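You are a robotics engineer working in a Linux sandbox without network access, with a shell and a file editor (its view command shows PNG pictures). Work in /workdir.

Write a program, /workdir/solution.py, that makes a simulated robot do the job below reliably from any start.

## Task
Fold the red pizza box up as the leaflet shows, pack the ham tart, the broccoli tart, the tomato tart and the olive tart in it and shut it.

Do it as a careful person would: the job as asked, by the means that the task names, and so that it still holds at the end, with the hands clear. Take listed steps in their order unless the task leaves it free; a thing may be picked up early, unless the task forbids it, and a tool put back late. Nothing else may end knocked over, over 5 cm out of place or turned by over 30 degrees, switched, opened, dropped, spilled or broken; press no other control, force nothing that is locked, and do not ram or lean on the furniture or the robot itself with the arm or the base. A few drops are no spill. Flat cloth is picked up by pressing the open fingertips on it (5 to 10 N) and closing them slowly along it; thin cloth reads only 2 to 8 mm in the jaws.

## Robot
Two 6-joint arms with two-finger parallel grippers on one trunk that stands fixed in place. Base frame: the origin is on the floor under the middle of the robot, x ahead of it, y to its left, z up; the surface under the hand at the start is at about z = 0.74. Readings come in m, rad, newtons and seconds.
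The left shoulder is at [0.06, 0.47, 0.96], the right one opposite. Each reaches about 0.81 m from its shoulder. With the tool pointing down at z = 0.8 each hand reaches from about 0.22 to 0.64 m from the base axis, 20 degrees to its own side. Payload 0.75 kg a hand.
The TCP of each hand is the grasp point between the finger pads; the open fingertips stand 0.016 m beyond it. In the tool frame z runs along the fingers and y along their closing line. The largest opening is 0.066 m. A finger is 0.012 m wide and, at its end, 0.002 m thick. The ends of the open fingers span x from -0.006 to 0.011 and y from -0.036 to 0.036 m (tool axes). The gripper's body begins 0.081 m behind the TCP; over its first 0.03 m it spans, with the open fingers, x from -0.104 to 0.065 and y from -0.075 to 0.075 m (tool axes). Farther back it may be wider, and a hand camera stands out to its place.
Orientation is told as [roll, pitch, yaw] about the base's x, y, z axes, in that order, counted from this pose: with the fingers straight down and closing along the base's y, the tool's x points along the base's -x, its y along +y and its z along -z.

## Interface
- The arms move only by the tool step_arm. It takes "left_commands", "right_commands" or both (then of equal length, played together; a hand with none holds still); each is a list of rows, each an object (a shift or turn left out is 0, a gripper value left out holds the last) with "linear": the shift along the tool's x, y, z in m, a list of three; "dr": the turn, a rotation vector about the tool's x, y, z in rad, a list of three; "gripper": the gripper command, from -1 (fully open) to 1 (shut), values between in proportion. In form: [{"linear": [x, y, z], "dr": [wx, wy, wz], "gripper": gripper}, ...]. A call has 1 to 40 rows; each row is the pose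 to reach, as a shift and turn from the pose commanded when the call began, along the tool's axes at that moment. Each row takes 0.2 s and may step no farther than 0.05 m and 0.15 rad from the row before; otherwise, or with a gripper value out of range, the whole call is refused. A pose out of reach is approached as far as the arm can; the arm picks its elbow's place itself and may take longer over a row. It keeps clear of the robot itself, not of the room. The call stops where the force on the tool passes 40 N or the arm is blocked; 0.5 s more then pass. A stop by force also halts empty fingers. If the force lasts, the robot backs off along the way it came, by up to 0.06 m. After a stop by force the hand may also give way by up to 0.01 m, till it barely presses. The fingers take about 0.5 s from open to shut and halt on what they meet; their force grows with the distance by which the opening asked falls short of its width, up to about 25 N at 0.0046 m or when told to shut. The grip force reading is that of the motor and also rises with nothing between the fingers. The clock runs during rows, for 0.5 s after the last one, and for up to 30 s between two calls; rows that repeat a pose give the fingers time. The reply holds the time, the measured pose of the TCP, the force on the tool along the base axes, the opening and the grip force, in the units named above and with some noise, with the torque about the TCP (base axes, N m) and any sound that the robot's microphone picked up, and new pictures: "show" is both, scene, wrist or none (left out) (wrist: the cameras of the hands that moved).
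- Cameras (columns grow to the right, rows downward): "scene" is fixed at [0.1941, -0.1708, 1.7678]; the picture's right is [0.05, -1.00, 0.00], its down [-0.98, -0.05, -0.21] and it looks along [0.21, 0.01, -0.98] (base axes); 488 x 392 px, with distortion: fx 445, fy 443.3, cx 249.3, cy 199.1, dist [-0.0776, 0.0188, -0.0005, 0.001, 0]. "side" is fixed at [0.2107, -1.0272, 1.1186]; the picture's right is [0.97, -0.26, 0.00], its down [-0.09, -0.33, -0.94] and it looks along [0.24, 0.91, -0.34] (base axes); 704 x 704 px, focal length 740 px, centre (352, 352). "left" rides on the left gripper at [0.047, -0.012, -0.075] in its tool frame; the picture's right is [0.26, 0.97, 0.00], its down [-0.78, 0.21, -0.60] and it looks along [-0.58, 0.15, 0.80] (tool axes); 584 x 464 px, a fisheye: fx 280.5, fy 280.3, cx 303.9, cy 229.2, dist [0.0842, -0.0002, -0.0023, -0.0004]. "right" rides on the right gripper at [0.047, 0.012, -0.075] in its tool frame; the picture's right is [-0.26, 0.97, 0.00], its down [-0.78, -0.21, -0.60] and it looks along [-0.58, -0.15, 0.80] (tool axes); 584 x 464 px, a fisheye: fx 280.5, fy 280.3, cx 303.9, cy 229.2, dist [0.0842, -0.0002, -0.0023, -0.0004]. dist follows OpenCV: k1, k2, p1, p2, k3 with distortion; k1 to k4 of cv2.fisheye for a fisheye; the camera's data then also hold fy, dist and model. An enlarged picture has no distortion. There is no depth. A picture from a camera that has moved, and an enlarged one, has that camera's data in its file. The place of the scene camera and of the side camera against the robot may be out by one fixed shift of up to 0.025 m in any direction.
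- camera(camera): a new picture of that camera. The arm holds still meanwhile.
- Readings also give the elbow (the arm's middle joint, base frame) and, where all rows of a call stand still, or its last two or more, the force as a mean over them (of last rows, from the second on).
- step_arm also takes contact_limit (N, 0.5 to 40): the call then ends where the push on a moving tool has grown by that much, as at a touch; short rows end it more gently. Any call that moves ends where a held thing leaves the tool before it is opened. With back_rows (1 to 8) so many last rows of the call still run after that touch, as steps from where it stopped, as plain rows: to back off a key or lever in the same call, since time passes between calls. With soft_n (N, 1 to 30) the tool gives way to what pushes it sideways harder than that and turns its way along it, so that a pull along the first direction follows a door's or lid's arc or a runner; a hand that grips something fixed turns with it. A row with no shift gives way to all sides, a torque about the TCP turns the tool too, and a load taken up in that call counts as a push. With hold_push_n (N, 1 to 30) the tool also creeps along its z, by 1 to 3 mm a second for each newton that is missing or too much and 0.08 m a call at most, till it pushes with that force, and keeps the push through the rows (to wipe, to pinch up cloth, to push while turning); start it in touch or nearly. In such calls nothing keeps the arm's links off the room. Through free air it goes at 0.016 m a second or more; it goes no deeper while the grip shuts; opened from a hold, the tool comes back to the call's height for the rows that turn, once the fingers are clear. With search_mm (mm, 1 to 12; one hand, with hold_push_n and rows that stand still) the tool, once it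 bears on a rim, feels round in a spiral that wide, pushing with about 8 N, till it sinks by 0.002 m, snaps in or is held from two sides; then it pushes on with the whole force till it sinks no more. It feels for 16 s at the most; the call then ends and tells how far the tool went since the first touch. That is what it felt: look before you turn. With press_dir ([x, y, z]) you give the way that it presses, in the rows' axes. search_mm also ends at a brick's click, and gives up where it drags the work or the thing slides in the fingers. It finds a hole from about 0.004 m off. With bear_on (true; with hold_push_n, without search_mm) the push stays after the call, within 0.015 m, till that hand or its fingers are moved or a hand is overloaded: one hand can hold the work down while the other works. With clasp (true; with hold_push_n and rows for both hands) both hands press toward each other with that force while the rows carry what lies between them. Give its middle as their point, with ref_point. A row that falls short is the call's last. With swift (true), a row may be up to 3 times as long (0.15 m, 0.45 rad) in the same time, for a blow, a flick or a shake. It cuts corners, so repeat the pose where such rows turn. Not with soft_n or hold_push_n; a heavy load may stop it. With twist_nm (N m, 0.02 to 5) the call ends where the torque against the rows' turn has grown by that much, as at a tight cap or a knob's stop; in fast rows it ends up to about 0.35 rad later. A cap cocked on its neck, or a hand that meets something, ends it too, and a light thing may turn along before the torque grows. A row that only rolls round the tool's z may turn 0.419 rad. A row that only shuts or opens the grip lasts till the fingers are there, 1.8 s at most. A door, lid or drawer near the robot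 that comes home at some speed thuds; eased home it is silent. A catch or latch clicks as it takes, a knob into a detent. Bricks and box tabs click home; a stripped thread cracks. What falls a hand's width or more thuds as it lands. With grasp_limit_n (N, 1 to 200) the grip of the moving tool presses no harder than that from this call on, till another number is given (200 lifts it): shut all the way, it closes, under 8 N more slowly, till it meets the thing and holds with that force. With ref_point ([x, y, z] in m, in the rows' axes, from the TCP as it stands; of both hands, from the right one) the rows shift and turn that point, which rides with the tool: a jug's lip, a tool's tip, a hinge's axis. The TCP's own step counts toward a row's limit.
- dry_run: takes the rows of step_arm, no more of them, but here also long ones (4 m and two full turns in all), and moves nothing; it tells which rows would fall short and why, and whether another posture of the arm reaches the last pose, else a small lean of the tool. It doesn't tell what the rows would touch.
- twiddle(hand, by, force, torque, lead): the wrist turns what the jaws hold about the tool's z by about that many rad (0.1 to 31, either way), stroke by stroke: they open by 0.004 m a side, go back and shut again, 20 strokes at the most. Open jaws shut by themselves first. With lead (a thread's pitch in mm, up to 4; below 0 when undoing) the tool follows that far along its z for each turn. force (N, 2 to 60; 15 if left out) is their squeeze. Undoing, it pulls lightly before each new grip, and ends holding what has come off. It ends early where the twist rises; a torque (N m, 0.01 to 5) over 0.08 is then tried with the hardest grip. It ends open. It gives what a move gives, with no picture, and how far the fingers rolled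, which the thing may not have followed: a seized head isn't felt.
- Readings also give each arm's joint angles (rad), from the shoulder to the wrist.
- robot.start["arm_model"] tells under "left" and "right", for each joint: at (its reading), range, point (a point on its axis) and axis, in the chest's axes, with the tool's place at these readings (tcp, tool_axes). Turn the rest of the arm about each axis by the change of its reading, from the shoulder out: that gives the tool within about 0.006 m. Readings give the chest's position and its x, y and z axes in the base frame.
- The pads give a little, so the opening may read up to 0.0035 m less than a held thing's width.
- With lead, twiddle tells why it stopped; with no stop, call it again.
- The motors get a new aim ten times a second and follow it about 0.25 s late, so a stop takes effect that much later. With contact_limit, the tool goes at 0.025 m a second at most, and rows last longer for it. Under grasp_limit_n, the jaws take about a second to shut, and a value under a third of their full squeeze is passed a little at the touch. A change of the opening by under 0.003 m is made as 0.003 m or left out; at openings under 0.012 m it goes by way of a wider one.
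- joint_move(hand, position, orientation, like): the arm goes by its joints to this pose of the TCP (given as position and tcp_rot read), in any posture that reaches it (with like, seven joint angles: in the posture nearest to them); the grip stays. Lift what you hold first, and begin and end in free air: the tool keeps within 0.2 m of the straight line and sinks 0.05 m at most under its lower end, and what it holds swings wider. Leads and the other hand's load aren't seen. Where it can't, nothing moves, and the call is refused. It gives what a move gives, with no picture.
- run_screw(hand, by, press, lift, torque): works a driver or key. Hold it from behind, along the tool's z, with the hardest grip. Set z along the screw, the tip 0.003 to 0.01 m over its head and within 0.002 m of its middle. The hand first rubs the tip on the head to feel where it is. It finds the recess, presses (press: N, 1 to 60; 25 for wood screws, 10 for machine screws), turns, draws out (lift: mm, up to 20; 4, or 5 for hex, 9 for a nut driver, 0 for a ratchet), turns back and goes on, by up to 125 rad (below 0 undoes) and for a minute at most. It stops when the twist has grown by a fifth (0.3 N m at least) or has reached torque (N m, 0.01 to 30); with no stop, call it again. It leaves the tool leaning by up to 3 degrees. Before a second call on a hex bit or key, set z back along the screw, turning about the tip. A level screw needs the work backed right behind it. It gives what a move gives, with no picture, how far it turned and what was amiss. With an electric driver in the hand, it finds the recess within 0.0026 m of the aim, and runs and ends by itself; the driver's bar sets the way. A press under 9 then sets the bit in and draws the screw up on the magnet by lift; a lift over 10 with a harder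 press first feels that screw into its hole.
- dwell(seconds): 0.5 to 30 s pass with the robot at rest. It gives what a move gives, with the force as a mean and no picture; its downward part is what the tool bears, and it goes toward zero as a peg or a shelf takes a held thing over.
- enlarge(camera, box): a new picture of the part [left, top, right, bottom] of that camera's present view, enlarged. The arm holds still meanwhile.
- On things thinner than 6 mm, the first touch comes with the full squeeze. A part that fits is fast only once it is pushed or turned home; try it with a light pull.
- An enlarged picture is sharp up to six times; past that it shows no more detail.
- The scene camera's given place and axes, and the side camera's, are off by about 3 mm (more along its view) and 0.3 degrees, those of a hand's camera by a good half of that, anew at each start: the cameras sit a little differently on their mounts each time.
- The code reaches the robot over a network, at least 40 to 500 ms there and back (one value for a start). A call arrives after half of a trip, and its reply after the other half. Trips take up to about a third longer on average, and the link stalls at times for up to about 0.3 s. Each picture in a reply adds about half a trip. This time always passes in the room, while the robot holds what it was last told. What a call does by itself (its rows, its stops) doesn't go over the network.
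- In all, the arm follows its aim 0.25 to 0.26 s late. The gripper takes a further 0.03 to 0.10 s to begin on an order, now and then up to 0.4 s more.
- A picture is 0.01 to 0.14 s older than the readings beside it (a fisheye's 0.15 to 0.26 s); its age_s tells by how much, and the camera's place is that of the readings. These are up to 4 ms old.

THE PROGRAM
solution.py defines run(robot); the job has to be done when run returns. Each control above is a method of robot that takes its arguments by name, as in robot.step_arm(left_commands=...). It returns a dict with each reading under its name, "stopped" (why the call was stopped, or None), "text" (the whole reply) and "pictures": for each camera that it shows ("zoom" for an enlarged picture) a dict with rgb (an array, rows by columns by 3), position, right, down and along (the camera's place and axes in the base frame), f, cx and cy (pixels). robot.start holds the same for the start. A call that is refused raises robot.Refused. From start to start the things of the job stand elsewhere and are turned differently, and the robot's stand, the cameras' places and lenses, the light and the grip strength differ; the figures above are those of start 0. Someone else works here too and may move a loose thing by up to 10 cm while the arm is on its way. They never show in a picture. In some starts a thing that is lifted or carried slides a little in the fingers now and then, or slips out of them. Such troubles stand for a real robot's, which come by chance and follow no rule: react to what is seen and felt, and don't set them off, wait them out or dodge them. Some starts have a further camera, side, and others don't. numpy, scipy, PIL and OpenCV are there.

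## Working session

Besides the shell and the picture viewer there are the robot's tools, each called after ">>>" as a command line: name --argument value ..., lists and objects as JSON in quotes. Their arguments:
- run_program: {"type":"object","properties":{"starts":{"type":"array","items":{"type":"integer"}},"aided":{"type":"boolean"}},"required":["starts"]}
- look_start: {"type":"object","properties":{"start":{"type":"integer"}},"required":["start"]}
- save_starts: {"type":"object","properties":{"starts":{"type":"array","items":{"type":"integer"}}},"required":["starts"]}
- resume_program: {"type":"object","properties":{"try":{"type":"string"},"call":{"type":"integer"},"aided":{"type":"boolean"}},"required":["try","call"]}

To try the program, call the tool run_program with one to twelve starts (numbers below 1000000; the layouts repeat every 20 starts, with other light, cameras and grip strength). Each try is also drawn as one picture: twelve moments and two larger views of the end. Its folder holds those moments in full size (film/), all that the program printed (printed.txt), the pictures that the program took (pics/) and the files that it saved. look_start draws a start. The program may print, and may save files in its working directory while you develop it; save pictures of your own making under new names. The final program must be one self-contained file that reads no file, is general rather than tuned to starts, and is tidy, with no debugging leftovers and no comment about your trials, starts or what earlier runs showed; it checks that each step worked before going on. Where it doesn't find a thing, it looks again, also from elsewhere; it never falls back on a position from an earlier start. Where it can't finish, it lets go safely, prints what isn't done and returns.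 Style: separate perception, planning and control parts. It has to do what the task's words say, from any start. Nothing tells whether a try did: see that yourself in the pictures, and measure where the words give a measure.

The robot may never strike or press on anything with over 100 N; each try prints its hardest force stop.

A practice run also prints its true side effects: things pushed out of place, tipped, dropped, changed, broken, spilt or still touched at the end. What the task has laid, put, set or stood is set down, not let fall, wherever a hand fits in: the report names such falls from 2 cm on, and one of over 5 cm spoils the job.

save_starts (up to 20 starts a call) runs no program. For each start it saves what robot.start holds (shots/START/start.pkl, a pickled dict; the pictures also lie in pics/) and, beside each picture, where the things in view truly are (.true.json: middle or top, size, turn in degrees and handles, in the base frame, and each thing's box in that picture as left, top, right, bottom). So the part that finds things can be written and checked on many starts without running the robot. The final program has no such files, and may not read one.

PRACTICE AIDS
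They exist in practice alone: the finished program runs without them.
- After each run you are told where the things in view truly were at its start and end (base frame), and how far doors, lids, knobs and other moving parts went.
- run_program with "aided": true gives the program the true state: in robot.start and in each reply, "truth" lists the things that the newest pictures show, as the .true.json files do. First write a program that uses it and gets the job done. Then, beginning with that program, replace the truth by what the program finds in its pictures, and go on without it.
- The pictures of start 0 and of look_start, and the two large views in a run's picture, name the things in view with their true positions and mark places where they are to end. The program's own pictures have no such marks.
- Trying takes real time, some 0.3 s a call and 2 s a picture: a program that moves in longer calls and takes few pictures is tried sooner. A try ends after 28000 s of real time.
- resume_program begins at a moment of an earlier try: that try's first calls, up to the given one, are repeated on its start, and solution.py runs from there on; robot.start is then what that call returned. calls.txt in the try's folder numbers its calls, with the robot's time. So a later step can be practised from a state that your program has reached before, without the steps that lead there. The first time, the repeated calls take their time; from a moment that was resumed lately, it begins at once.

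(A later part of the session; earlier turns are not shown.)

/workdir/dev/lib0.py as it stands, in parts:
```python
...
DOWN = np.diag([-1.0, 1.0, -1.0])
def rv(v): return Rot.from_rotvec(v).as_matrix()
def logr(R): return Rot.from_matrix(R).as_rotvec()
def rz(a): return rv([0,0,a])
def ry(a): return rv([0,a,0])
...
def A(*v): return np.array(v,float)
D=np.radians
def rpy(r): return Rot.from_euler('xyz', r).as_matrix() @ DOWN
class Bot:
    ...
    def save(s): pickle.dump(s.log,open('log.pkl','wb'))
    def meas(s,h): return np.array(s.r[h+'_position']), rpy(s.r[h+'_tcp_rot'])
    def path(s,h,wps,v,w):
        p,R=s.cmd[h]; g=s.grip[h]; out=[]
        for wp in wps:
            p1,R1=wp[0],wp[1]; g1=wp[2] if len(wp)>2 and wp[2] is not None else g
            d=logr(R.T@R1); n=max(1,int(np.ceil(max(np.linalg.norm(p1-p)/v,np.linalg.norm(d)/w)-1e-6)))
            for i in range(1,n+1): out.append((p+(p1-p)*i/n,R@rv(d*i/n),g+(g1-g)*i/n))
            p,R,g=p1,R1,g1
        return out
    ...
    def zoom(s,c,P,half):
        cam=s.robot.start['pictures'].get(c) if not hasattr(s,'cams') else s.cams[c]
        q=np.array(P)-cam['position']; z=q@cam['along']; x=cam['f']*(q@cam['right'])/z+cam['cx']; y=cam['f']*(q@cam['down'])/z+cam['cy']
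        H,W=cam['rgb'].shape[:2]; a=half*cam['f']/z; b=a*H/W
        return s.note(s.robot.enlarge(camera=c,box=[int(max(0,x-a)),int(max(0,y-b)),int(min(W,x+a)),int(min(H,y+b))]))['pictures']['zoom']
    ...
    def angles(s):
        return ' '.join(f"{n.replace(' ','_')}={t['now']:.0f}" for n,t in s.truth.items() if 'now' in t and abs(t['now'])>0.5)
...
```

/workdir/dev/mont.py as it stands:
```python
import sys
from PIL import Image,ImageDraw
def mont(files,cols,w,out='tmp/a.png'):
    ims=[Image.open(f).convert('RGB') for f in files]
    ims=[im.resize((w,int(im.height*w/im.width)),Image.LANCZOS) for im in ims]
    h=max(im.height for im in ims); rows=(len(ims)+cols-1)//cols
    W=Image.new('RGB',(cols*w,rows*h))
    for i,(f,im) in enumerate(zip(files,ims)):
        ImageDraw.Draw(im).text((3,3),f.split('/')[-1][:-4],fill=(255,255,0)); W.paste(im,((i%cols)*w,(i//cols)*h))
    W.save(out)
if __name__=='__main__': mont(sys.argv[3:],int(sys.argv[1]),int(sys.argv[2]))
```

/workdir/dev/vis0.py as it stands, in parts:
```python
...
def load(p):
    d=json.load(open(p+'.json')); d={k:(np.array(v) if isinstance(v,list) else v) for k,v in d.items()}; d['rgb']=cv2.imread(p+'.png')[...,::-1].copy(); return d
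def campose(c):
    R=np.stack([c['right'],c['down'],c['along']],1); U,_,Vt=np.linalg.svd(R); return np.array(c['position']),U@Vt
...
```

```bash
cd /workdir && cat > dev/kin0.py <<'EOF'
import numpy as np
from scipy.spatial.transform import Rotation as Rot
def _rx(a): c,s=np.cos(a),np.sin(a); return np.array([[1,0,0],[0,c,-s],[0,s,c]])
def _ry(a): c,s=np.cos(a),np.sin(a); return np.array([[c,0,s],[0,1,0],[-s,0,c]])
def _rz(a): c,s=np.cos(a),np.sin(a); return np.array([[c,-s,0],[s,c,0],[0,0,1]])
SH={'left':np.array([.06,.47,.96]),'right':np.array([.06,-.47,.96])}
SG={'left':np.array([-1,1,1,-1,1,-1.]),'right':np.ones(6)}
TOOL=np.array([[0,0,1],[0,1,0],[-1,0,0.]])
LO=np.array([-3.054,-1.815,0.035,-3.054,-1.8326,-3.054]); HI=np.array([3.054,1.2217,3.1067,3.054,2.199,3.054])
GEO=np.array([0.06,0.3,0.3,0.2,0.0])
def q6(a): return np.array(a)[[0,1,3,4,5,6]]
def fk(h,q,geo=GEO,full=False):
    q=np.asarray(q)*SG[h]; R=_rz(q[0]); ax=[R[:,2]]; pts=[SH[h]+[0,0,geo[4]]]
    R=R@_ry(q[1]); ax.append(R[:,1]); pts.append(pts[0]); e=pts[0]+R@[geo[0],0,geo[1]]
    R=R@_ry(q[2]-np.pi/2); ax.append(R[:,1]); pts.append(e); w=e+R[:,0]*geo[2]
    R=R@_rx(q[3]); ax.append(R[:,0]); pts.append(w)
    R=R@_ry(q[4]); ax.append(R[:,1]); pts.append(w)
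    R=R@_rx(q[5]); ax.append(R[:,0]); pts.append(w)
    p=w+R[:,0]*geo[3]
    if full: return p,R@TOOL,np.array(ax)*SG[h][:,None],np.array(pts)
    return p,R@TOOL
def ik(h,p,R,near=None):
    w=p-R[:,2]*GEO[3]-SH[h]-[0,0,GEO[4]]; q0=np.arctan2(w[1],w[0]); r=np.hypot(w[0],w[1]); d=np.hypot(r,w[2])
    L1=np.hypot(GEO[0],GEO[1]); L2=GEO[2]; off=np.arctan2(GEO[0],GEO[1])
    if d>L1+L2 : return None
    q1=np.arctan2(r,w[2])-np.arccos((L1*L1+d*d-L2*L2)/(2*L1*d))-off
    q2=np.pi-np.arccos((L1*L1+L2*L2-d*d)/(2*L1*L2))+off
    M=(_rz(q0)@_ry(q1+q2-np.pi/2)).T@R@TOOL.T
    q4=np.arccos(np.clip(M[0,0],-1,1)); q3=np.arctan2(M[1,0],-M[2,0]); q5=np.arctan2(M[0,1],M[0,2])
    wr=lambda a:(a+np.pi)%(2*np.pi)-np.pi
    S=[np.array([q0,q1,q2,q3,q4,q5])*SG[h],np.array([q0,q1,q2,wr(q3+np.pi),-q4,wr(q5+np.pi)])*SG[h]]
    if near is None: return S[0]
    return min(S,key=lambda s:abs(s-near).sum())
EOF
cat > tmp/t2.py <<'EOF'
import sys; sys.path.insert(0,'dev')
from lib0 import *; from vis0 import *; from kin0 import *
import glob
run='runs/003_start0'
log=pickle.load(open(run+'/log.pkl','rb'))
Ls=[L for L in log if 'right_position' in L]
def res(g): 
    return np.concatenate([np.r_[fk(h,q6(L[h+'_joint angles']),g)[0]-L[h+'_position']] for L in Ls for h in SH])
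o=least_squares(res,GEO); print(o.x,np.std(o.fun),np.std(res(GEO)))
print(np.degrees(np.abs([logr(fk(h,q6(L[h+'_joint angles']))[1]@rpy(L[h+'_tcp_rot']).T) for L in Ls for h in SH]).max(0)))
print(max(abs(ik(h,np.array(L[h+'_position']),rpy(L[h+'_tcp_rot']))-q6(L[h+'_joint angles'])).max() for L in Ls for h in SH))
c0=A(0.3762,-0.220,0.7413); Rb=rz(D(8.7)); data=[]
for kk,f in enumerate(sorted(glob.glob(run+'/pics/*_right.png'))[:31]):
    c=load(f[:-4]); pc,Rc=campose(c); L=log[kk]
    p,R,n,med,sd=fit(c,Rb.T@(pc-c0),Rb.T@Rc)
    if sd[:3].max()>0.003: continue
    pm,Rm=np.array(L['right_position']),rpy(L['right_tcp_rot'])
    data.append((q6(L['right_joint angles']),pm,Rm,Rm.T@(pc-pm),Rm.T@Rc,c0+Rb@p,Rb@R))
print(data[0][3],data[5][3])
def mk(mode):
  def res(x):
    out=[]
    for q,pm,Rm,tc,Rt,p,R in data:
        p0,R0=fk('right',q); p1,R1=fk('right',q+x[:6]); 
        pt=pm+(p1-p0)*(mode!='rot')+x[12:15]*(mode in('base','both'))+R1@x[6:9]
        Rr=R1@R0.T@Rm
        out.append(np.r_[(pt+Rr@tc-p)*1000,np.degrees(logr(Rr@Rt@rv(x[9:12])@R.T))*3])
    return np.r_[np.concatenate(out),x[:6],x[6:9]*100,x[9:12]*100,x[12:15]*10]
  return res
for mode in ['joint','rot','base']:
    o=least_squares(mk(mode),np.zeros(15),x_scale=0.01); r=o.fun[:-15].reshape(-1,6)
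    print(mode,np.degrees(o.x[:6]),o.x[6:9]*1000,np.degrees(o.x[9:12]),o.x[12:]*1000,'rms',r.std(0))
print(np.round(r,1))
EOF
python3 tmp/t2.py
```

```text
[ 0.0603  0.3006  0.2991  0.1999 -0.0009] 0.00029089127005598467 0.0003630541776914097
[0.1438 0.1665 0.1715]
0.0042060822828173805
[ 0.0473  0.0119 -0.0755] [ 0.0476  0.0116 -0.0756]
joint [-0.0628 -0.7411  1.0009  1.2254 -1.8665  5.6062] [-0.172  -0.2743  0.0606] [-0.0913  0.1722  0.1273] [0. 0. 0.] rms [1.204  1.498  1.1247 0.7065 0.6621 0.7031]
rot [-0.275  -0.5018 -0.5021  0.8256 -0.5449  5.5517] [ 0.6661  1.4265 -0.7625] [0.0888 0.3277 0.2222] [0. 0. 0.] rms [2.2614 1.7445 1.3217 0.7452 0.8018 0.6952]
base [-0.1222 -0.134  -0.2675  1.2176 -1.2923  5.5237] [-0.5951 -0.0736 -1.5361] [-0.0429  0.1645  0.1154] [-4.7934 -2.7557 -3.0906] rms [0.8196 0.9338 0.8912 0.5546 0.5956 0.4758]
[[ 1.   0.2 -0.9 -0.4  0.9 -0. ]
 [ 0.1  0.4 -0.3 -0.2  0.4  0.2]
 [-0.4  0.3 -0.5 -0.3 -0.3  0.1]
 [ 0.4  0.2 -0.8 -0.3  0.3  0. ]
 [ 0.7  0.3 -0.3 -0.5  0.5  0.6]
 [-0.7  0.8 -1.2 -0.6 -0.4  0.1]
 [ 0.5 -1.3  0.2  0.3  0.8  0.3]
 [ 0.2  0.5 -0.5 -0.2  0.6 -0.1]
 [-0.2 -0.4 -0.1  0.   0.4  0. ]
 [-0.1  1.1 -0.6 -0.1  0.2 -0.1]
 [-0.1 -1.7  1.7  0.6  1.4  0.4]
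 [-1.  -0.6  0.7  0.1 -0.9  0.2]
 [-0.1  0.4  0.8 -0.5 -0.5  0.2]
 [ 0.5  0.6  0.6 -0.4 -0.3  0.1]
 [-3.1 -3.2  3.2  2.3 -1.4  2.1]
 [ 0.8  0.6 -0.2 -0.5  0.2 -0.5]
 [ 0.4  0.4  0.2 -0.3  0.1 -0.3]
 [-0.  -0.1 -0.3 -0.4 -0.2  0. ]
 [ 1.3 -0.4  0.2 -0.1  0.3  0.2]
 [ 0.4  1.2 -0.6 -0.4 -0.3 -0.4]
 [-0.1 -0.4 -0.8  0.1 -0.8  0. ]
 [ 0.3  0.1 -0.  -0.2 -0.  -0.1]
 [-0.9  0.6  0.1 -0.1 -0.2 -0.4]
 [ 0.3 -0.2  0.1  0.   0.1 -0.1]
 [-0.   0.8 -0.5 -0.  -0.4 -0.3]]
```

```bash
cd /workdir
cat > dev/cal0.py <<'EOF'
CAL={'right':(np.radians([-0.1222,-0.134,-0.2675,1.2176,-1.2923,5.5237]),A(-4.79,-2.76,-3.09)/1000,A(-.6,-.07,-1.54)/1000),'left':(np.zeros(6),np.zeros(3),np.zeros(3))}
def to_read(b,h,p,R):
    dq,sh,tl=CAL[h]; q=ik(h,p-sh-R@tl,R,q6(b.r[h+'_joint angles'])); return fk(h,q-dq)
def true_pose(b,h):
    dq,sh,tl=CAL[h]; p,R=b.meas(h); q=ik(h,p,R,q6(b.r[h+'_joint angles'])); p,R=fk(h,q+dq); return p+sh+R@tl,R
def gcmd(w): return float(np.clip(1-2*w/0.066,-1,1))
class Hand:
    def __init__(s,b,h): s.b=b; s.h=h; s.dp=np.zeros(3); s.dR=np.eye(3)
    def go(s,wps,**k):
        out=[]
        for wp in wps:
            p,R=to_read(s.b,s.h,wp[0],wp[1]); out.append((p+s.dp,s.dR@R,gcmd(wp[2]) if len(wp)>2 else None))
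        s.last=wps[-1]
        return s.b.go(**{s.h:out},**k)
    def trim(s,n=1):
        for i in range(n):
            p,R=true_pose(s.b,s.h); s.dp+=s.last[0]-p; s.dR=s.last[1]@R.T@s.dR; s.go([s.last])
    def tips(s,c,Rb):
        p,R=true_pose(s.b,s.h); w=s.b.r[s.h+'_width']
        return ' '.join(str(np.round(Rb.T@(p+R@A(.002,sg*w/2,.016)-c)*1000,1)) for sg in (1,-1))+f" w={w} gf={s.b.r[s.h+'_grip_force']} F={s.b.r[s.h+'_contact_force']}"
EOF
cat > dev/e2.py <<'EOF'
def run(robot):
    b=Bot(robot); c,Rb=A(0.3762,-0.220,0.74),rz(D(8.7)); H=Hand(b,'right')
    def pose(u,v,z,roll,w):
        # finger 1 (tool -y) tip at u,v,z ; tool +y -> +u ; roll>0 lifts finger 2
        R=Rb@ry(-D(roll))@rz(D(-90))@DOWN
        return (c+Rb@A(u,v,z)/1000-R@A(.002,-w/2000,.016),R,w/1000)
    def rep(t):
        b.zoom('side',c+Rb@A(.1,0,.035),0.075); print(t,H.tips(c,Rb),'|',b.angles(),b.truth['red pizza box']['centre'],b.truth['red pizza box']['tilt'])
    H.go([pose(79,0,40,-2.6,66)]); H.go([pose(79,0,15,-2.6,66)],v=.01); H.trim(2); rep('hover')
    H.go([pose(79,0,3,-2.6,66)],v=.004); rep('touch')
    H.go([pose(79,0,-3,-2.6,66)],v=.004); rep('press')
    p=pose(79,0,-3,-2.6,60); H.go([(p[0],p[1],0.056)],hold=3); rep('close')
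    for roll,w in [(3,56),(10,55),(20,52),(20,45),(15,35),(8,20),(0,6)]:
        H.go([pose(80,0,-5,roll,w)],v=.004,w=.04); rep(f'roll{roll}')
    H.go([pose(80,0,-5,0,40)],v=.004,w=.04); rep(f'open')
    H.go([pose(80,0,-5,0,66)],v=.004,w=.04); rep(f'open')
    H.go([pose(80,0,80,0,66)],v=.01,w=.04); rep(f'up')
    robot.dwell(seconds=10); rep('wait')
    b.save()
EOF
cat dev/lib0.py dev/kin0.py dev/cal0.py dev/e2.py > solution.py
```

```text
(no output)
```

>>> run_program --starts '[0]' --aided true

```text
start 0: the program ran to its end; ended at 47 s after 33 calls; force stops 0; side effects: none; picture: runs/004_start0/film.png
truly, at the start (base frame, m): red pizza box middle [0.376, -0.22, 0.741], turned -171.0 degrees; ham tart middle [0.365, 0.156, 0.758], turned 80.0 degrees; red pizza box inside top [0.376, -0.221, 0.743], turned -171.0 degrees; broccoli tart middle [0.377, 0.021, 0.759], turned 151.0 degrees; tomato tart middle [0.457, 0.164, 0.759], turned 106.0 degrees; olive tart middle [0.536, -0.019, 0.756], turned -139.0 degrees; red pizza box front wall middle [0.358, -0.103, 0.741], turned to -0.0 degrees (shut 90.0, open 0.0); red pizza box wall top middle [0.354, -0.073, 0.741], turned to -0.0 degrees (shut 90.0, open 0.0); red pizza box right front ear middle [0.247, -0.121, 0.741], turned to -0.0 degrees (shut 90.0, open 0.0); red pizza box inner wall middle [0.349, -0.044, 0.741], turned to -0.0 degrees (shut 90.0, open 0.0); red pizza box right side middle [0.264, -0.237, 0.741], turned to 0.0 degrees (shut 90.0, open 0.0); serving slate middle [0.46, 0.085, 0.744], turned -90.0 degrees; red pizza box left front ear middle [0.47, -0.087, 0.741], turned to -0.0 degrees (shut 90.0, open 0.0); red pizza box left side middle [0.488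, -0.203, 0.741], turned to 0.0 degrees (shut 90.0, open 0.0); red pizza box back wall middle [0.394, -0.337, 0.741], turned to -0.0 degrees (shut 90.0, open 0.0); red pizza box right back ear middle [0.282, -0.353, 0.741], turned to 0.0 degrees (shut 90.0, open 0.0)
truly, at the end (base frame, m): red pizza box middle [0.373, -0.22, 0.742], turned -170.0 degrees; ham tart middle [0.365, 0.156, 0.758], turned 80.0 degrees; red pizza box inside top [0.374, -0.222, 0.743], turned -170.0 degrees; broccoli tart middle [0.377, 0.021, 0.759], turned 151.0 degrees; tomato tart middle [0.457, 0.164, 0.759], turned 106.0 degrees; olive tart middle [0.536, -0.019, 0.756], turned -139.0 degrees; red pizza box left side middle [0.485, -0.201, 0.742], turned to 0.4 degrees (shut 90.0, open 0.0); red pizza box left back ear middle [0.504, -0.317, 0.742], turned to 0.0 degrees (shut 90.0, open 0.0); red pizza box left front ear middle [0.465, -0.085, 0.742], turned to 0.0 degrees (shut 90.0, open 0.0); red pizza box back wall middle [0.393, -0.337, 0.741], turned to 0.0 degrees (shut 90.0, open 0.0); red pizza box front wall middle [0.353, -0.103, 0.742], turned to -0.0 degrees (shut 90.0, open 0.0); red pizza box wall top middle [0.348, -0.074, 0.741], turned to 0.0 degrees (shut 90.0, open 0.0); red pizza box inner wall middle [0.344, -0.045, 0.742], turned to 0.0 degrees (shut 90.0, open 0.0); red pizza box right side middle [0.262, -0.239, 0.742], turned to 0.0 degrees (shut 90.0, open 0.0); red pizza box left lid wing middle [0.514, -0.434, 0.742], turned to 0.0 degrees (shut 90.0, open 0.0); box leaflet middle [0.731, -0.282, 0.873], turned -83.0 degrees
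truly, parts that move: red pizza box front wall turns from 90 (shut) to 0 (open) degrees: -0 at the start, -0 to -0 on the way, -0 at the end; red pizza box wall top turns from 90 (shut) to 0 (open) degrees: -0 at the start, -0 to -0 on the way, 0 at the end; red pizza box right front ear turns from 90 (shut) to 0 (open) degrees: -0 at the start, -0 to -0 on the way, 0 at the end; red pizza box inner wall turns from 90 (shut) to 0 (open) degrees: -0 at the start, -0 to -0 on the way, 0 at the end; red pizza box right side turns from 90 (shut) to 0 (open) degrees: 0 at the start, 0 to 0 on the way, 0 at the end; red pizza box left front ear turns from 90 (shut) to 0 (open) degrees: -0 at the start, -0 to -0 on the way, 0 at the end; red pizza box left side turns from 90 (shut) to 0 (open) degrees: 0 at the start, 0 to 0.8 on the way, 0.4 at the end; red pizza box back wall turns from 90 (shut) to 0 (open) degrees: -0 at the start, -0 to -0 on the way, 0 at the end
hover [145.1   0.3  10.8] [79.2  0.4 13.9] w=0.066 gf=0.1 F=[-4.3, -1.7, 2.9] |  [0.376, -0.22, 0.741] 0
touch [145.    0.2   0.7] [79.3  0.3  4. ] w=0.0658 gf=0.1 F=[-2.6, -1.2, 6.6] |  [0.376, -0.22, 0.741] 0
press [144.9   0.3   0.9] [80.2  0.5  3.8] w=0.0648 gf=0.1 F=[-11.5, -6.5, 13.6] |  [0.376, -0.22, 0.741] 0
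close [141.4   0.6   1.4] [83.2  0.7  3.6] w=0.0582 gf=5.8 F=[7.0, 3.8, 15.9] |  [0.378, -0.219, 0.741] 0
roll3 [140.2   0.6   6.7] [83.5  0.6  3.6] w=0.0568 gf=2.4 F=[3.8, 1.2, 19.4] | left_side=1 [0.378, -0.219, 0.741] 0
roll10 [138.8   0.4  13.9] [83.3  0.4  3.5] w=0.0564 gf=1.3 F=[2.3, 2.5, 18.4] | left_side=1 [0.378, -0.219, 0.741] 0
roll20 [132.6   0.5  21.6] [84.7  0.6  3.7] w=0.0512 gf=1.0 F=[-3.3, -1.1, 20.6] | left_side=1 [0.379, -0.219, 0.741] 0
roll20 [129.    0.6  19.9] [87.3  0.9  3.7] w=0.0448 gf=0.1 F=[2.2, 0.7, 18.1] | left_side=1 [0.381, -0.218, 0.741] 0
roll15 [120.1   1.   13.6] [87.9  1.1  3.8] w=0.0336 gf=0.1 F=[-4.8, -5.5, 9.2] | left_side=1 [0.382, -0.218, 0.741] 0
roll8 [106.9   1.2   7. ] [88.4  1.2  3.7] w=0.0188 gf=0.0 F=[-4.2, -3.4, 11.3] | left_side=1 [0.382, -0.217, 0.741] 0
roll0 [96.5  0.5  4.1] [84.1  0.5  3.7] w=0.0124 gf=0.1 F=[-4.0, -3.3, 9.7] | left_side=1 [0.379, -0.219, 0.741] 0
open [120.5   0.9   3.8] [78.9  0.9  3.6] w=0.0416 gf=3.5 F=[-16.5, -9.1, 17.4] |  [0.376, -0.219, 0.741] 0
open [144.5   1.9   3.8] [78.5  1.6  3.7] w=0.066 gf=1.0 F=[-19.5, -9.5, 18.9] |  [0.376, -0.219, 0.741] 0
up [137.9  -4.2  54. ] [72.3 -4.1 56.8] w=0.0656 gf=0.0 F=[0.0, 1.5, -6.5] |  [0.373, -0.22, 0.742] 0
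wait [137.9  -4.2  54. ] [72.3 -4.1 56.8] w=0.0656 gf=0.0 F=[0.0, 1.5, -6.5] |  [0.373, -0.22, 0.742] 0
```

```bash
cd /workdir && python3 dev/mont.py 3 440 $(ls runs/004_start0/pics/*zoom.png | sed -n 2,7p)
```

```text
(no output)
```

View /workdir/tmp/a.png

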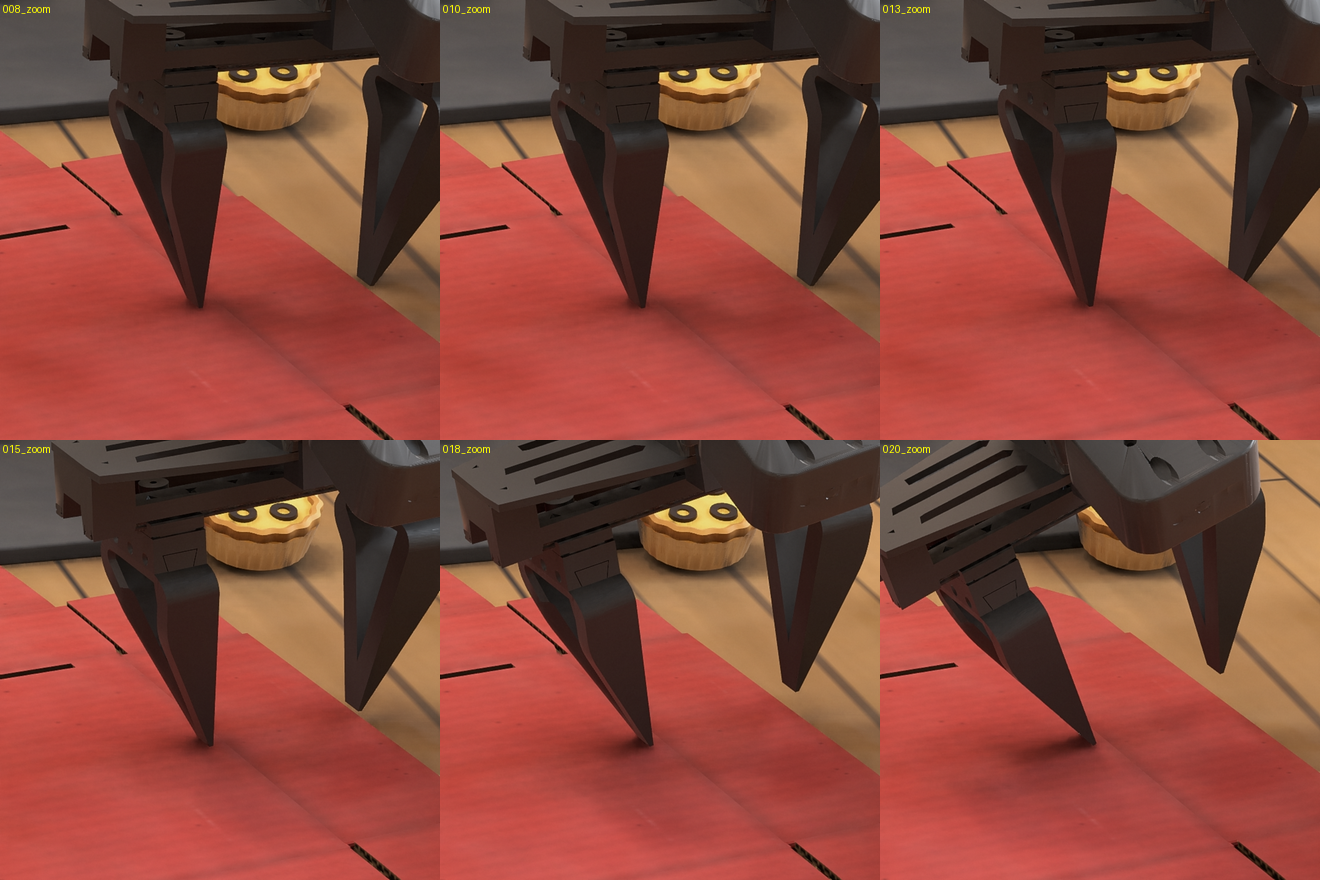

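```bash
cd /workdir && cat > dev/e2.py <<'EOF'
def run(robot):
    b=Bot(robot); c,Rb=A(0.3762,-0.220,0.74),rz(D(8.7)); H=Hand(b,'right')
    def pose(u,v,z,roll,w,wc=None):
        R=Rb@ry(-D(roll))@rz(D(-90))@DOWN
        return (c+Rb@A(u,v,z)/1000-R@A(.002,-w/2000,.016),R,(w if wc is None else wc)/1000)
    def rep(t):
        b.zoom('side',c+Rb@A(.11,0,.025),0.06); print(t,H.tips(c,Rb),'|',b.angles(),b.truth['red pizza box']['centre'],b.truth['red pizza box']['tilt'])
    H.go([pose(79,0,40,-4,66)]); H.go([pose(79,0,15,-4,66)],v=.01); H.trim(2)
    H.go([pose(79,0,0,-4,66)],v=.004); rep('press')
    H.go([pose(79,0,0,-4,60,0)],hold=6,opt={'grasp_limit_n':8}); rep('close')
    for roll in [-2,0,2,4,7,10,15]:
        H.go([pose(82,0,-1,roll,b.r['right_width']*1000,0)],v=.004,w=.02); rep(f'roll{roll}')
        if b.r['right_width']<0.02: break
    w=b.r['right_width']*1000
    H.go([pose(82,0,-2,0,w,0)],v=.004,w=.04); rep(f'back')
    H.go([pose(82,0,-2,0,40)],v=.004,w=.04); rep(f'open')
    H.go([pose(82,0,-2,0,66)],v=.004,w=.04); rep(f'open')
    H.go([pose(80,0,80,0,66)],v=.01,w=.04); rep(f'up')
    robot.dwell(seconds=10); rep('wait')
    b.save()
EOF
cat dev/lib0.py dev/kin0.py dev/cal0.py dev/e2.py > solution.py
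```

```text
(no output)
```

>>> run_program --starts '[0]' --aided true

```text
start 0: the program ran to its end; ended at 47 s after 32 calls; force stops 0; side effects: none; picture: runs/005_start0/film.png
truly, at the start (base frame, m): red pizza box middle [0.376, -0.22, 0.741], turned -171.0 degrees; ham tart middle [0.365, 0.156, 0.758], turned 80.0 degrees; red pizza box inside top [0.376, -0.221, 0.743], turned -171.0 degrees; broccoli tart middle [0.377, 0.021, 0.759], turned 151.0 degrees; tomato tart middle [0.457, 0.164, 0.759], turned 106.0 degrees; olive tart middle [0.536, -0.019, 0.756], turned -139.0 degrees; red pizza box front wall middle [0.358, -0.103, 0.741], turned to -0.0 degrees (shut 90.0, open 0.0); red pizza box wall top middle [0.354, -0.073, 0.741], turned to -0.0 degrees (shut 90.0, open 0.0); red pizza box right front ear middle [0.247, -0.121, 0.741], turned to -0.0 degrees (shut 90.0, open 0.0); red pizza box inner wall middle [0.349, -0.044, 0.741], turned to -0.0 degrees (shut 90.0, open 0.0); red pizza box right side middle [0.264, -0.237, 0.741], turned to 0.0 degrees (shut 90.0, open 0.0); serving slate middle [0.46, 0.085, 0.744], turned -90.0 degrees; red pizza box left front ear middle [0.47, -0.087, 0.741], turned to -0.0 degrees (shut 90.0, open 0.0); red pizza box left side middle [0.488, -0.203, 0.741], turned to 0.0 degrees (shut 90.0, open 0.0); red pizza box back wall middle [0.394, -0.337, 0.741], turned to -0.0 degrees (shut 90.0, open 0.0); red pizza box right back ear middle [0.282, -0.353, 0.741], turned to 0.0 degrees (shut 90.0, open 0.0)
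truly, at the end (base frame, m): red pizza box middle [0.375, -0.221, 0.742], turned -170.0 degrees; ham tart middle [0.365, 0.156, 0.758], turned 80.0 degrees; red pizza box inside top [0.375, -0.223, 0.743], turned -170.0 degrees; broccoli tart middle [0.377, 0.021, 0.759], turned 151.0 degrees; tomato tart middle [0.457, 0.164, 0.759], turned 106.0 degrees; olive tart middle [0.536, -0.019, 0.756], turned -139.0 degrees; red pizza box left side middle [0.486, -0.202, 0.742], turned to 0.1 degrees (shut 90.0, open 0.0); red pizza box left back ear middle [0.506, -0.318, 0.742], turned to 0.0 degrees (shut 90.0, open 0.0); red pizza box left front ear middle [0.466, -0.086, 0.742], turned to 0.0 degrees (shut 90.0, open 0.0); red pizza box back wall middle [0.395, -0.338, 0.742], turned to 0.0 degrees (shut 90.0, open 0.0); red pizza box front wall middle [0.355, -0.105, 0.742], turned to 0.0 degrees (shut 90.0, open 0.0); red pizza box wall top middle [0.35, -0.075, 0.742], turned to 0.0 degrees (shut 90.0, open 0.0); red pizza box inner wall middle [0.345, -0.046, 0.742], turned to 0.0 degrees (shut 90.0, open 0.0); red pizza box right side middle [0.263, -0.24, 0.742], turned to 0.0 degrees (shut 90.0, open 0.0); red pizza box left lid wing middle [0.516, -0.435, 0.742], turned to 0.0 degrees (shut 90.0, open 0.0); box leaflet middle [0.731, -0.282, 0.873], turned -83.0 degrees
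truly, parts that move: red pizza box front wall turns from 90 (shut) to 0 (open) degrees: -0 at the start, -0 to -0 on the way, 0 at the end; red pizza box wall top turns from 90 (shut) to 0 (open) degrees: -0 at the start, -0 to -0 on the way, 0 at the end; red pizza box right front ear turns from 90 (shut) to 0 (open) degrees: -0 at the start, -0 to -0 on the way, 0 at the end; red pizza box inner wall turns from 90 (shut) to 0 (open) degrees: -0 at the start, -0 to -0 on the way, 0 at the end; red pizza box right side turns from 90 (shut) to 0 (open) degrees: 0 at the start, 0 to 0 on the way, 0 at the end; red pizza box left front ear turns from 90 (shut) to 0 (open) degrees: -0 at the start, -0 to -0 on the way, 0 at the end; red pizza box left side turns from 90 (shut) to 0 (open) degrees: 0 at the start, 0 to 10.6 on the way, 0.1 at the end; red pizza box back wall turns from 90 (shut) to 0 (open) degrees: -0 at the start, -0 to -0 on the way, 0 at the end
press [146.   -0.6   0.7] [81.4 -0.1  4.8] w=0.0648 gf=0.0 F=[-1.6, -0.5, 10.9] |  [0.376, -0.22, 0.741] 0
close [139.9  -0.9   0.8] [89.4 -0.7  3.5] w=0.0506 gf=7.0 F=[8.5, 4.9, 11.6] |  [0.377, -0.22, 0.742] 0
roll-2 [140.2  -1.2   2.6] [89.8 -0.9  3.6] w=0.0504 gf=6.8 F=[13.2, 6.2, 11.3] | left_side=2 [0.377, -0.219, 0.741] 0
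roll0 [139.6  -1.1   4.2] [89.2 -0.8  3.5] w=0.0504 gf=7.0 F=[13.2, 6.8, 12.1] | left_side=4 [0.377, -0.219, 0.741] 0
roll2 [139.5  -0.9   6.4] [89.2 -0.6  3.8] w=0.0504 gf=6.0 F=[12.8, 7.0, 11.5] | left_side=6 [0.377, -0.219, 0.741] 0
roll4 [139.1  -1.    8. ] [88.9 -0.6  3.8] w=0.0504 gf=6.1 F=[12.2, 5.8, 11.8] | left_side=8 [0.377, -0.219, 0.741] 0
roll7 [138.9  -1.1  10.6] [89.  -0.7  3.7] w=0.0504 gf=7.4 F=[11.5, 7.1, 12.3] | left_side=11 [0.377, -0.219, 0.741] 0
roll10 [128.7   0.6  10.6] [91.3  1.   3.7] w=0.038 gf=0.9 F=[-0.7, -0.6, 11.2] |  [0.379, -0.219, 0.742] 0
roll15 [102.2   0.    4.2] [102.2   0.    4.2] w=0.0 gf=0.0 F=[4.0, 2.9, 3.6] |  [0.386, -0.217, 0.741] 0
back [87.1 -1.8  3.7] [87.1 -1.8  3.7] w=0.0 gf=0.0 F=[-6.2, -4.9, 8.8] |  [0.377, -0.222, 0.741] 0
open [122.   -1.    3.6] [80.4 -0.7  3.5] w=0.0416 gf=3.6 F=[-16.9, -10.3, 16.6] |  [0.374, -0.222, 0.741] 0
open [146.3   0.    3.5] [80.3  0.2  3.6] w=0.066 gf=1.2 F=[-17.3, -10.3, 15.8] |  [0.375, -0.221, 0.741] 0
up [137.8  -5.7  53.9] [72.2 -5.  56.8] w=0.0656 gf=0.1 F=[-1.2, 0.0, -6.9] |  [0.375, -0.221, 0.742] 0
wait [137.8  -5.7  53.9] [72.2 -5.  56.8] w=0.0656 gf=0.1 F=[-1.2, 0.0, -6.9] |  [0.375, -0.221, 0.742] 0
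```

```bash
cd /workdir && cat > dev/e2.py <<'EOF'
def run(robot):
    b=Bot(robot); c,Rb=A(0.3762,-0.220,0.74),rz(D(8.7)); H=Hand(b,'right')
    def pose(u,v,z,roll,w,wc=None):
        R=Rb@ry(-D(roll))@rz(D(-90))@DOWN
        return (c+Rb@A(u,v,z)/1000-R@A(.002,-w/2000,.016),R,(w if wc is None else wc)/1000)
    def rep(t):
        b.zoom('side',c+Rb@A(.11,0,.025),0.06); print(t,H.tips(c,Rb),'|',b.angles(),b.truth['red pizza box']['centre'],b.truth['red pizza box']['tilt'])
    H.go([pose(76,0,40,-3,66)]); H.go([pose(76,0,15,-3,66)],v=.01); H.trim(2)
    H.go([pose(76,0,-4,-3,66)],v=.004); rep('press')
    H.go([pose(76,0,-4,-3,60,0)],hold=8,opt={'grasp_limit_n':5}); rep('close')
    for roll in [5,12,20,30,40,48]:
        w=b.r['right_width']*1000
        H.go([pose(78,0,-4,roll,w,0)],v=.004,w=.04); rep(f'roll{roll}')
        if b.r['right_width']<0.045: break
    H.go([pose(78,0,-4,roll,w,66)],v=.004,w=.04,hold=3); rep(f'open')
    H.go([pose(78,0,80,roll,66)],v=.01,w=.04); rep(f'up')
    robot.dwell(seconds=10); rep('wait')
    b.save()
EOF
cat dev/lib0.py dev/kin0.py dev/cal0.py dev/e2.py > solution.py
```

```text
(no output)
```

>>> run_program --starts '[0]' --aided true

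```text
start 0: the program ran to its end; ended at 36 s after 20 calls; force stops 0; side effects: none; picture: runs/006_start0/film.png
truly, at the start (base frame, m): red pizza box middle [0.376, -0.22, 0.741], turned -171.0 degrees; ham tart middle [0.365, 0.156, 0.758], turned 80.0 degrees; red pizza box inside top [0.376, -0.221, 0.743], turned -171.0 degrees; broccoli tart middle [0.377, 0.021, 0.759], turned 151.0 degrees; tomato tart middle [0.457, 0.164, 0.759], turned 106.0 degrees; olive tart middle [0.536, -0.019, 0.756], turned -139.0 degrees; red pizza box front wall middle [0.358, -0.103, 0.741], turned to -0.0 degrees (shut 90.0, open 0.0); red pizza box wall top middle [0.354, -0.073, 0.741], turned to -0.0 degrees (shut 90.0, open 0.0); red pizza box right front ear middle [0.247, -0.121, 0.741], turned to -0.0 degrees (shut 90.0, open 0.0); red pizza box inner wall middle [0.349, -0.044, 0.741], turned to -0.0 degrees (shut 90.0, open 0.0); red pizza box right side middle [0.264, -0.237, 0.741], turned to 0.0 degrees (shut 90.0, open 0.0); serving slate middle [0.46, 0.085, 0.744], turned -90.0 degrees; red pizza box left front ear middle [0.47, -0.087, 0.741], turned to -0.0 degrees (shut 90.0, open 0.0); red pizza box left side middle [0.488, -0.203, 0.741], turned to 0.0 degrees (shut 90.0, open 0.0); red pizza box back wall middle [0.394, -0.337, 0.741], turned to -0.0 degrees (shut 90.0, open 0.0); red pizza box right back ear middle [0.282, -0.353, 0.741], turned to 0.0 degrees (shut 90.0, open 0.0)
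truly, at the end (base frame, m): red pizza box middle [0.36, -0.223, 0.742], turned -170.0 degrees; ham tart middle [0.365, 0.156, 0.758], turned 80.0 degrees; red pizza box inside top [0.361, -0.224, 0.743], turned -170.0 degrees; broccoli tart middle [0.377, 0.021, 0.759], turned 151.0 degrees; tomato tart middle [0.457, 0.164, 0.759], turned 106.0 degrees; olive tart middle [0.536, -0.019, 0.756], turned -139.0 degrees; red pizza box left side middle [0.472, -0.203, 0.742], turned to 0.1 degrees (shut 90.0, open 0.0); red pizza box left back ear middle [0.492, -0.318, 0.742], turned to 0.0 degrees (shut 90.0, open 0.0); red pizza box left front ear middle [0.451, -0.087, 0.742], turned to 0.0 degrees (shut 90.0, open 0.0); red pizza box back wall middle [0.381, -0.339, 0.742], turned to -0.0 degrees (shut 90.0, open 0.0); red pizza box front wall middle [0.34, -0.106, 0.742], turned to 0.0 degrees (shut 90.0, open 0.0); red pizza box wall top middle [0.334, -0.077, 0.742], turned to 0.0 degrees (shut 90.0, open 0.0); red pizza box inner wall middle [0.329, -0.048, 0.742], turned to 0.0 degrees (shut 90.0, open 0.0); red pizza box left lid wing middle [0.503, -0.436, 0.742], turned to 0.0 degrees (shut 90.0, open 0.0); red pizza box right side middle [0.249, -0.242, 0.742], turned to 0.0 degrees (shut 90.0, open 0.0); box leaflet middle [0.731, -0.282, 0.873], turned -83.0 degrees
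truly, parts that move: red pizza box front wall turns from 90 (shut) to 0 (open) degrees: -0 at the start, -0 to 0.1 on the way, 0 at the end; red pizza box wall top turns from 90 (shut) to 0 (open) degrees: -0 at the start, -0 to -0 on the way, 0 at the end; red pizza box right front ear turns from 90 (shut) to 0 (open) degrees: -0 at the start, -0 to -0 on the way, -0 at the end; red pizza box inner wall turns from 90 (shut) to 0 (open) degrees: -0 at the start, -0 to -0 on the way, 0 at the end; red pizza box right side turns from 90 (shut) to 0 (open) degrees: 0 at the start, 0 to 0 on the way, 0 at the end; red pizza box left front ear turns from 90 (shut) to 0 (open) degrees: -0 at the start, -0 to -0 on the way, 0 at the end; red pizza box left side turns from 90 (shut) to 0 (open) degrees: 0 at the start, 0 to 1.2 on the way, 0.1 at the end; red pizza box back wall turns from 90 (shut) to 0 (open) degrees: -0 at the start, -0 to -0 on the way, -0 at the end
press [142.3  -0.6   0.8] [78.2 -0.2  4.1] w=0.0642 gf=0.1 F=[-13.5, -7.4, 15.1] |  [0.376, -0.22, 0.741] 0
close [140.3  -0.    1.1] [82.2  0.2  3.7] w=0.0582 gf=4.8 F=[4.5, 1.9, 16.6] |  [0.377, -0.22, 0.741] 0
roll5 [139.7  -0.1   8.8] [82.3  0.2  3.7] w=0.0576 gf=3.5 F=[1.4, 0.8, 17.6] | left_side=1 [0.377, -0.219, 0.741] 0
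roll12 [135.5   0.6  14.9] [86.9  0.7  3.9] w=0.0498 gf=1.2 F=[-1.6, 0.5, 9.5] | left_side=1 [0.381, -0.218, 0.741] 0
roll20 [121.    0.9  14.4] [92.2  1.1  3.6] w=0.0308 gf=0.3 F=[1.2, 2.2, 13.7] | left_side=1 [0.385, -0.218, 0.741] 0
open [141.9   0.3  27.4] [82.8  0.7  3.4] w=0.0638 gf=0.0 F=[4.4, 1.3, 11.5] |  [0.371, -0.22, 0.741] 0
up [134.8  -4.1  81.4] [72.5 -4.6 60.9] w=0.0656 gf=0.1 F=[-1.4, -1.0, -7.1] |  [0.36, -0.223, 0.742] 0
wait [134.8  -4.1  81.4] [72.5 -4.6 60.9] w=0.0656 gf=0.1 F=[-1.4, -1.0, -7.1] |  [0.36, -0.223, 0.742] 0
```

```bash
cd /workdir && cat >> dev/cal0.py <<'EOF'
def boxpose(b):
    T=b.truth; t=T['red pizza box']; c=np.array(t['centre']); c[2]=0.74
    a=D(t['yaw']+180); return c,rz(a)
EOF
cat > dev/e2.py <<'EOF'
def run(robot):
    b=Bot(robot); H=Hand(b,'right')
    for F,press,drag,r0 in [(8,-3,5,-2),(12,-6,5,-2),(8,-3,10,-3),(15,-10,6,-2)]:
        c,Rb=boxpose(b)
        def pose(u,v,z,roll,w,wc=None):
            R=Rb@ry(-D(roll))@rz(D(-90))@DOWN
            return (c+Rb@A(u,v,z)/1000-R@A(.002,-w/2000,.016),R,(w if wc is None else wc)/1000)
        def rep(t,pic=False):
            if pic: b.zoom('side',c+Rb@A(.11,0,.025),0.06)
            print(t,H.tips(c,Rb),'|',b.angles(),np.round((Rb.T@(b.truth['red pizza box']['centre']-c))[0]*1000))
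        print('== trial',F,press,drag,r0)
        H.go([pose(77,0,40,r0,66)]); H.go([pose(77,0,15,r0,66)],v=.01); H.trim(2)
        H.go([pose(77,0,press,r0,66)],v=.004); rep('press',True)
        H.go([pose(77-drag,0,press,r0,62,0)],v=.002,hold=4,opt={'grasp_limit_n':F}); rep('close')
        for i,roll in enumerate([3,10,20,30,40,48]):
            w=b.r['right_width']*1000
            H.go([pose(77-drag-i-1,0,press,roll,w,0)],v=.004,w=.04); rep(f'roll{roll}',roll==20)
            if b.r['right_width']<0.047: break
        H.go([pose(77-drag-i-1,0,press,roll,w,66)],v=.004,w=.04,hold=3)
        H.go([pose(77-drag-i,0,10,roll,66),pose(78,0,80,roll,66)],v=.01,w=.04); rep(f'up',True)
        if b.truth['left side']['now']>3: break
    robot.dwell(seconds=10); rep('wait',True)
    b.save()
EOF
cat dev/lib0.py dev/kin0.py dev/cal0.py dev/e2.py > solution.py
```

```text
(no output)
```

>>> run_program --starts '[0]' --aided true

```text
start 0: the program ran to its end; ended at 94 s after 54 calls; force stops 0; side effects: none; picture: runs/007_start0/film.png
truly, at the start (base frame, m): red pizza box middle [0.376, -0.22, 0.741], turned -171.0 degrees; ham tart middle [0.365, 0.156, 0.758], turned 80.0 degrees; red pizza box inside top [0.376, -0.221, 0.743], turned -171.0 degrees; broccoli tart middle [0.377, 0.021, 0.759], turned 151.0 degrees; tomato tart middle [0.457, 0.164, 0.759], turned 106.0 degrees; olive tart middle [0.536, -0.019, 0.756], turned -139.0 degrees; red pizza box front wall middle [0.358, -0.103, 0.741], turned to -0.0 degrees (shut 90.0, open 0.0); red pizza box wall top middle [0.354, -0.073, 0.741], turned to -0.0 degrees (shut 90.0, open 0.0); red pizza box right front ear middle [0.247, -0.121, 0.741], turned to -0.0 degrees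 (shut 90.0, open 0.0); red pizza box inner wall middle [0.349, -0.044, 0.741], turned to -0.0 degrees (shut 90.0, open 0.0); red pizza box right side middle [0.264, -0.237, 0.741], turned to 0.0 degrees (shut 90.0, open 0.0); serving slate middle [0.46, 0.085, 0.744], turned -90.0 degrees; red pizza box left front ear middle [0.47, -0.087, 0.741], turned to -0.0 degrees (shut 90.0, open 0.0); red pizza box left side middle [0.488, -0.203, 0.741], turned to 0.0 degrees (shut 90.0, open 0.0); red pizza box back wall middle [0.394, -0.337, 0.741], turned to -0.0 degrees (shut 90.0, open 0.0); red pizza box right back ear middle [0.282, -0.353, 0.741], turned to 0.0 degrees (shut 90.0, open 0.0)
truly, at the end (base frame, m): red pizza box middle [0.346, -0.229, 0.742], turned -169.0 degrees; ham tart middle [0.365, 0.156, 0.758], turned 80.0 degrees; red pizza box inside top [0.346, -0.231, 0.743], turned -169.0 degrees; broccoli tart middle [0.377, 0.021, 0.759], turned 151.0 degrees; tomato tart middle [0.457, 0.164, 0.759], turned 106.0 degrees; olive tart middle [0.536, -0.019, 0.756], turned -139.0 degrees; red pizza box left side middle [0.457, -0.208, 0.743], turned to 3.0 degrees (shut 90.0, open 0.0); red pizza box left back ear middle [0.479, -0.323, 0.743], turned to 0.0 degrees (shut 90.0, open 0.0); red pizza box left front ear middle [0.435, -0.093, 0.743], turned to 0.0 degrees (shut 90.0, open 0.0); red pizza box back wall middle [0.368, -0.345, 0.741], turned to -0.0 degrees (shut 90.0, open 0.0); red pizza box front wall middle [0.324, -0.113, 0.742], turned to 0.1 degrees (shut 90.0, open 0.0); red pizza box wall top middle [0.318, -0.084, 0.742], turned to -0.0 degrees (shut 90.0, open 0.0); red pizza box inner wall middle [0.312, -0.055, 0.742], turned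 to -0.0 degrees (shut 90.0, open 0.0); red pizza box right side middle [0.235, -0.251, 0.742], turned to 0.0 degrees (shut 90.0, open 0.0); red pizza box left lid wing middle [0.491, -0.44, 0.742], turned to 0.0 degrees (shut 90.0, open 0.0); red pizza box right back ear middle [0.257, -0.366, 0.742], turned to 0.0 degrees (shut 90.0, open 0.0)
truly, parts that move: red pizza box front wall turns from 90 (shut) to 0 (open) degrees: -0 at the start, -0 to 0.1 on the way, 0.1 at the end; red pizza box wall top turns from 90 (shut) to 0 (open) degrees: -0 at the start, -0 to -0 on the way, -0 at the end; red pizza box right front ear turns from 90 (shut) to 0 (open) degrees: -0 at the start, -0 to -0 on the way, 0 at the end; red pizza box inner wall turns from 90 (shut) to 0 (open) degrees: -0 at the start, -0 to -0 on the way, -0 at the end; red pizza box right side turns from 90 (shut) to 0 (open) degrees: 0 at the start, 0 to 0 on the way, 0 at the end; red pizza box left front ear turns from 90 (shut) to 0 (open) degrees: -0 at the start, -0 to -0 on the way, 0 at the end; red pizza box left side turns from 90 (shut) to 0 (open) degrees: 0 at the start, 0 to 16.4 on the way, 3 at the end; red pizza box back wall turns from 90 (shut) to 0 (open) degrees: -0 at the start, -0 to -0 on the way, -0 at the end
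== trial 8 -3 5 -2
press [145.4   0.8   1.9] [79.5  1.3  3.6] w=0.066 gf=0.3 F=[-7.1, -4.3, 14.2] |  0.0
close [141.5   1.4   2.7] [81.3  1.7  3.7] w=0.0602 gf=6.7 F=[10.7, 5.2, 13.2] |  2.0
roll3 [141.    1.2   8.5] [81.2  1.6  3.8] w=0.06 gf=6.3 F=[11.8, 6.0, 11.1] | left_side=7 2.0
roll10 [125.3   1.1  11.7] [82.9  1.4  3.6] w=0.0432 gf=1.8 F=[1.1, 2.3, 15.0] |  3.0
up [138.9  -3.3  69.5] [73.9 -3.1 60. ] w=0.0656 gf=0.0 F=[-1.5, -0.5, -8.4] |  -2.0
== trial 12 -6 5 -2
press [144.2   0.    1.6] [78.2 -0.2  3.6] w=0.066 gf=1.3 F=[-5.5, -3.4, 16.6] |  0.0
close [140.8   0.3   2.4] [79.2 -0.2  3.7] w=0.0616 gf=12.0 F=[11.9, 5.3, 14.6] | left_side=1 2.0
roll3 [140.3   0.2   8. ] [79.1 -0.2  3.6] w=0.0614 gf=11.8 F=[12.7, 3.9, 14.0] | left_side=7 2.0
roll10 [138.8   0.2  15.5] [79.  -0.1  3.7] w=0.061 gf=10.3 F=[11.4, 5.6, 13.4] | left_side=16 2.0
roll20 [119.3  -0.   17.6] [81.6  0.1  3.7] w=0.0402 gf=0.4 F=[-0.4, 0.7, 15.1] |  5.0
up [131.2  -3.4  79.9] [68.3 -4.  60. ] w=0.066 gf=0.1 F=[-0.5, 0.0, -7.7] |  -9.0
== trial 8 -3 10 -3
press [142.9   0.1   0.7] [78.4  0.2  3.9] w=0.0646 gf=0.2 F=[-13.2, -8.1, 13.3] |  0.0
close [137.5  -0.2   2.6] [81.1  0.   3.7] w=0.0564 gf=7.1 F=[16.7, 8.3, 9.5] | left_side=2 -1.0
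roll3 [133.8   0.1   8. ] [79.4  0.4  3.6] w=0.0546 gf=6.4 F=[14.4, 6.5, 9.5] | left_side=7 -5.0
roll10 [117.1   0.2  10.6] [79.4  0.4  3.3] w=0.0384 gf=1.1 F=[1.2, 0.9, 12.5] | left_side=1 -7.0
up [138.1  -2.4  70.1] [72.8 -2.7 60.8] w=0.066 gf=0.0 F=[-0.5, 0.3, -7.0] | left_side=1 -14.0
== trial 15 -10 6 -2
press [143.    0.2   1.3] [77.  -0.2  3.6] w=0.066 gf=0.1 F=[-14.1, -10.7, 25.8] | left_side=1 0.0
close [140.8   0.7   2.3] [78.4  0.2  3.5] w=0.0624 gf=14.0 F=[5.6, 2.1, 22.0] | left_side=2 2.0
roll3 [140.5   0.5   7.6] [78.4  0.   3.6] w=0.0622 gf=13.6 F=[5.8, 1.7, 22.2] | left_side=8 2.0
roll10 [138.9   0.3  15.7] [78.5 -0.1  4. ] w=0.0616 gf=14.3 F=[5.7, 1.2, 21.6] | left_side=16 2.0
roll20 [113.9   1.8  13.5] [87.8  1.9  3.8] w=0.0278 gf=0.2 F=[-3.4, -1.1, 13.7] | left_side=3 12.0
up [132.6  -3.4  81.4] [70.1 -3.9 61.4] w=0.0656 gf=0.1 F=[-1.1, 0.2, -7.4] | left_side=3 -6.0
wait [132.6  -3.4  81.4] [70.1 -3.9 61.4] w=0.0656 gf=0.1 F=[-1.1, 0.2, -7.4] | left_side=3 -6.0
```

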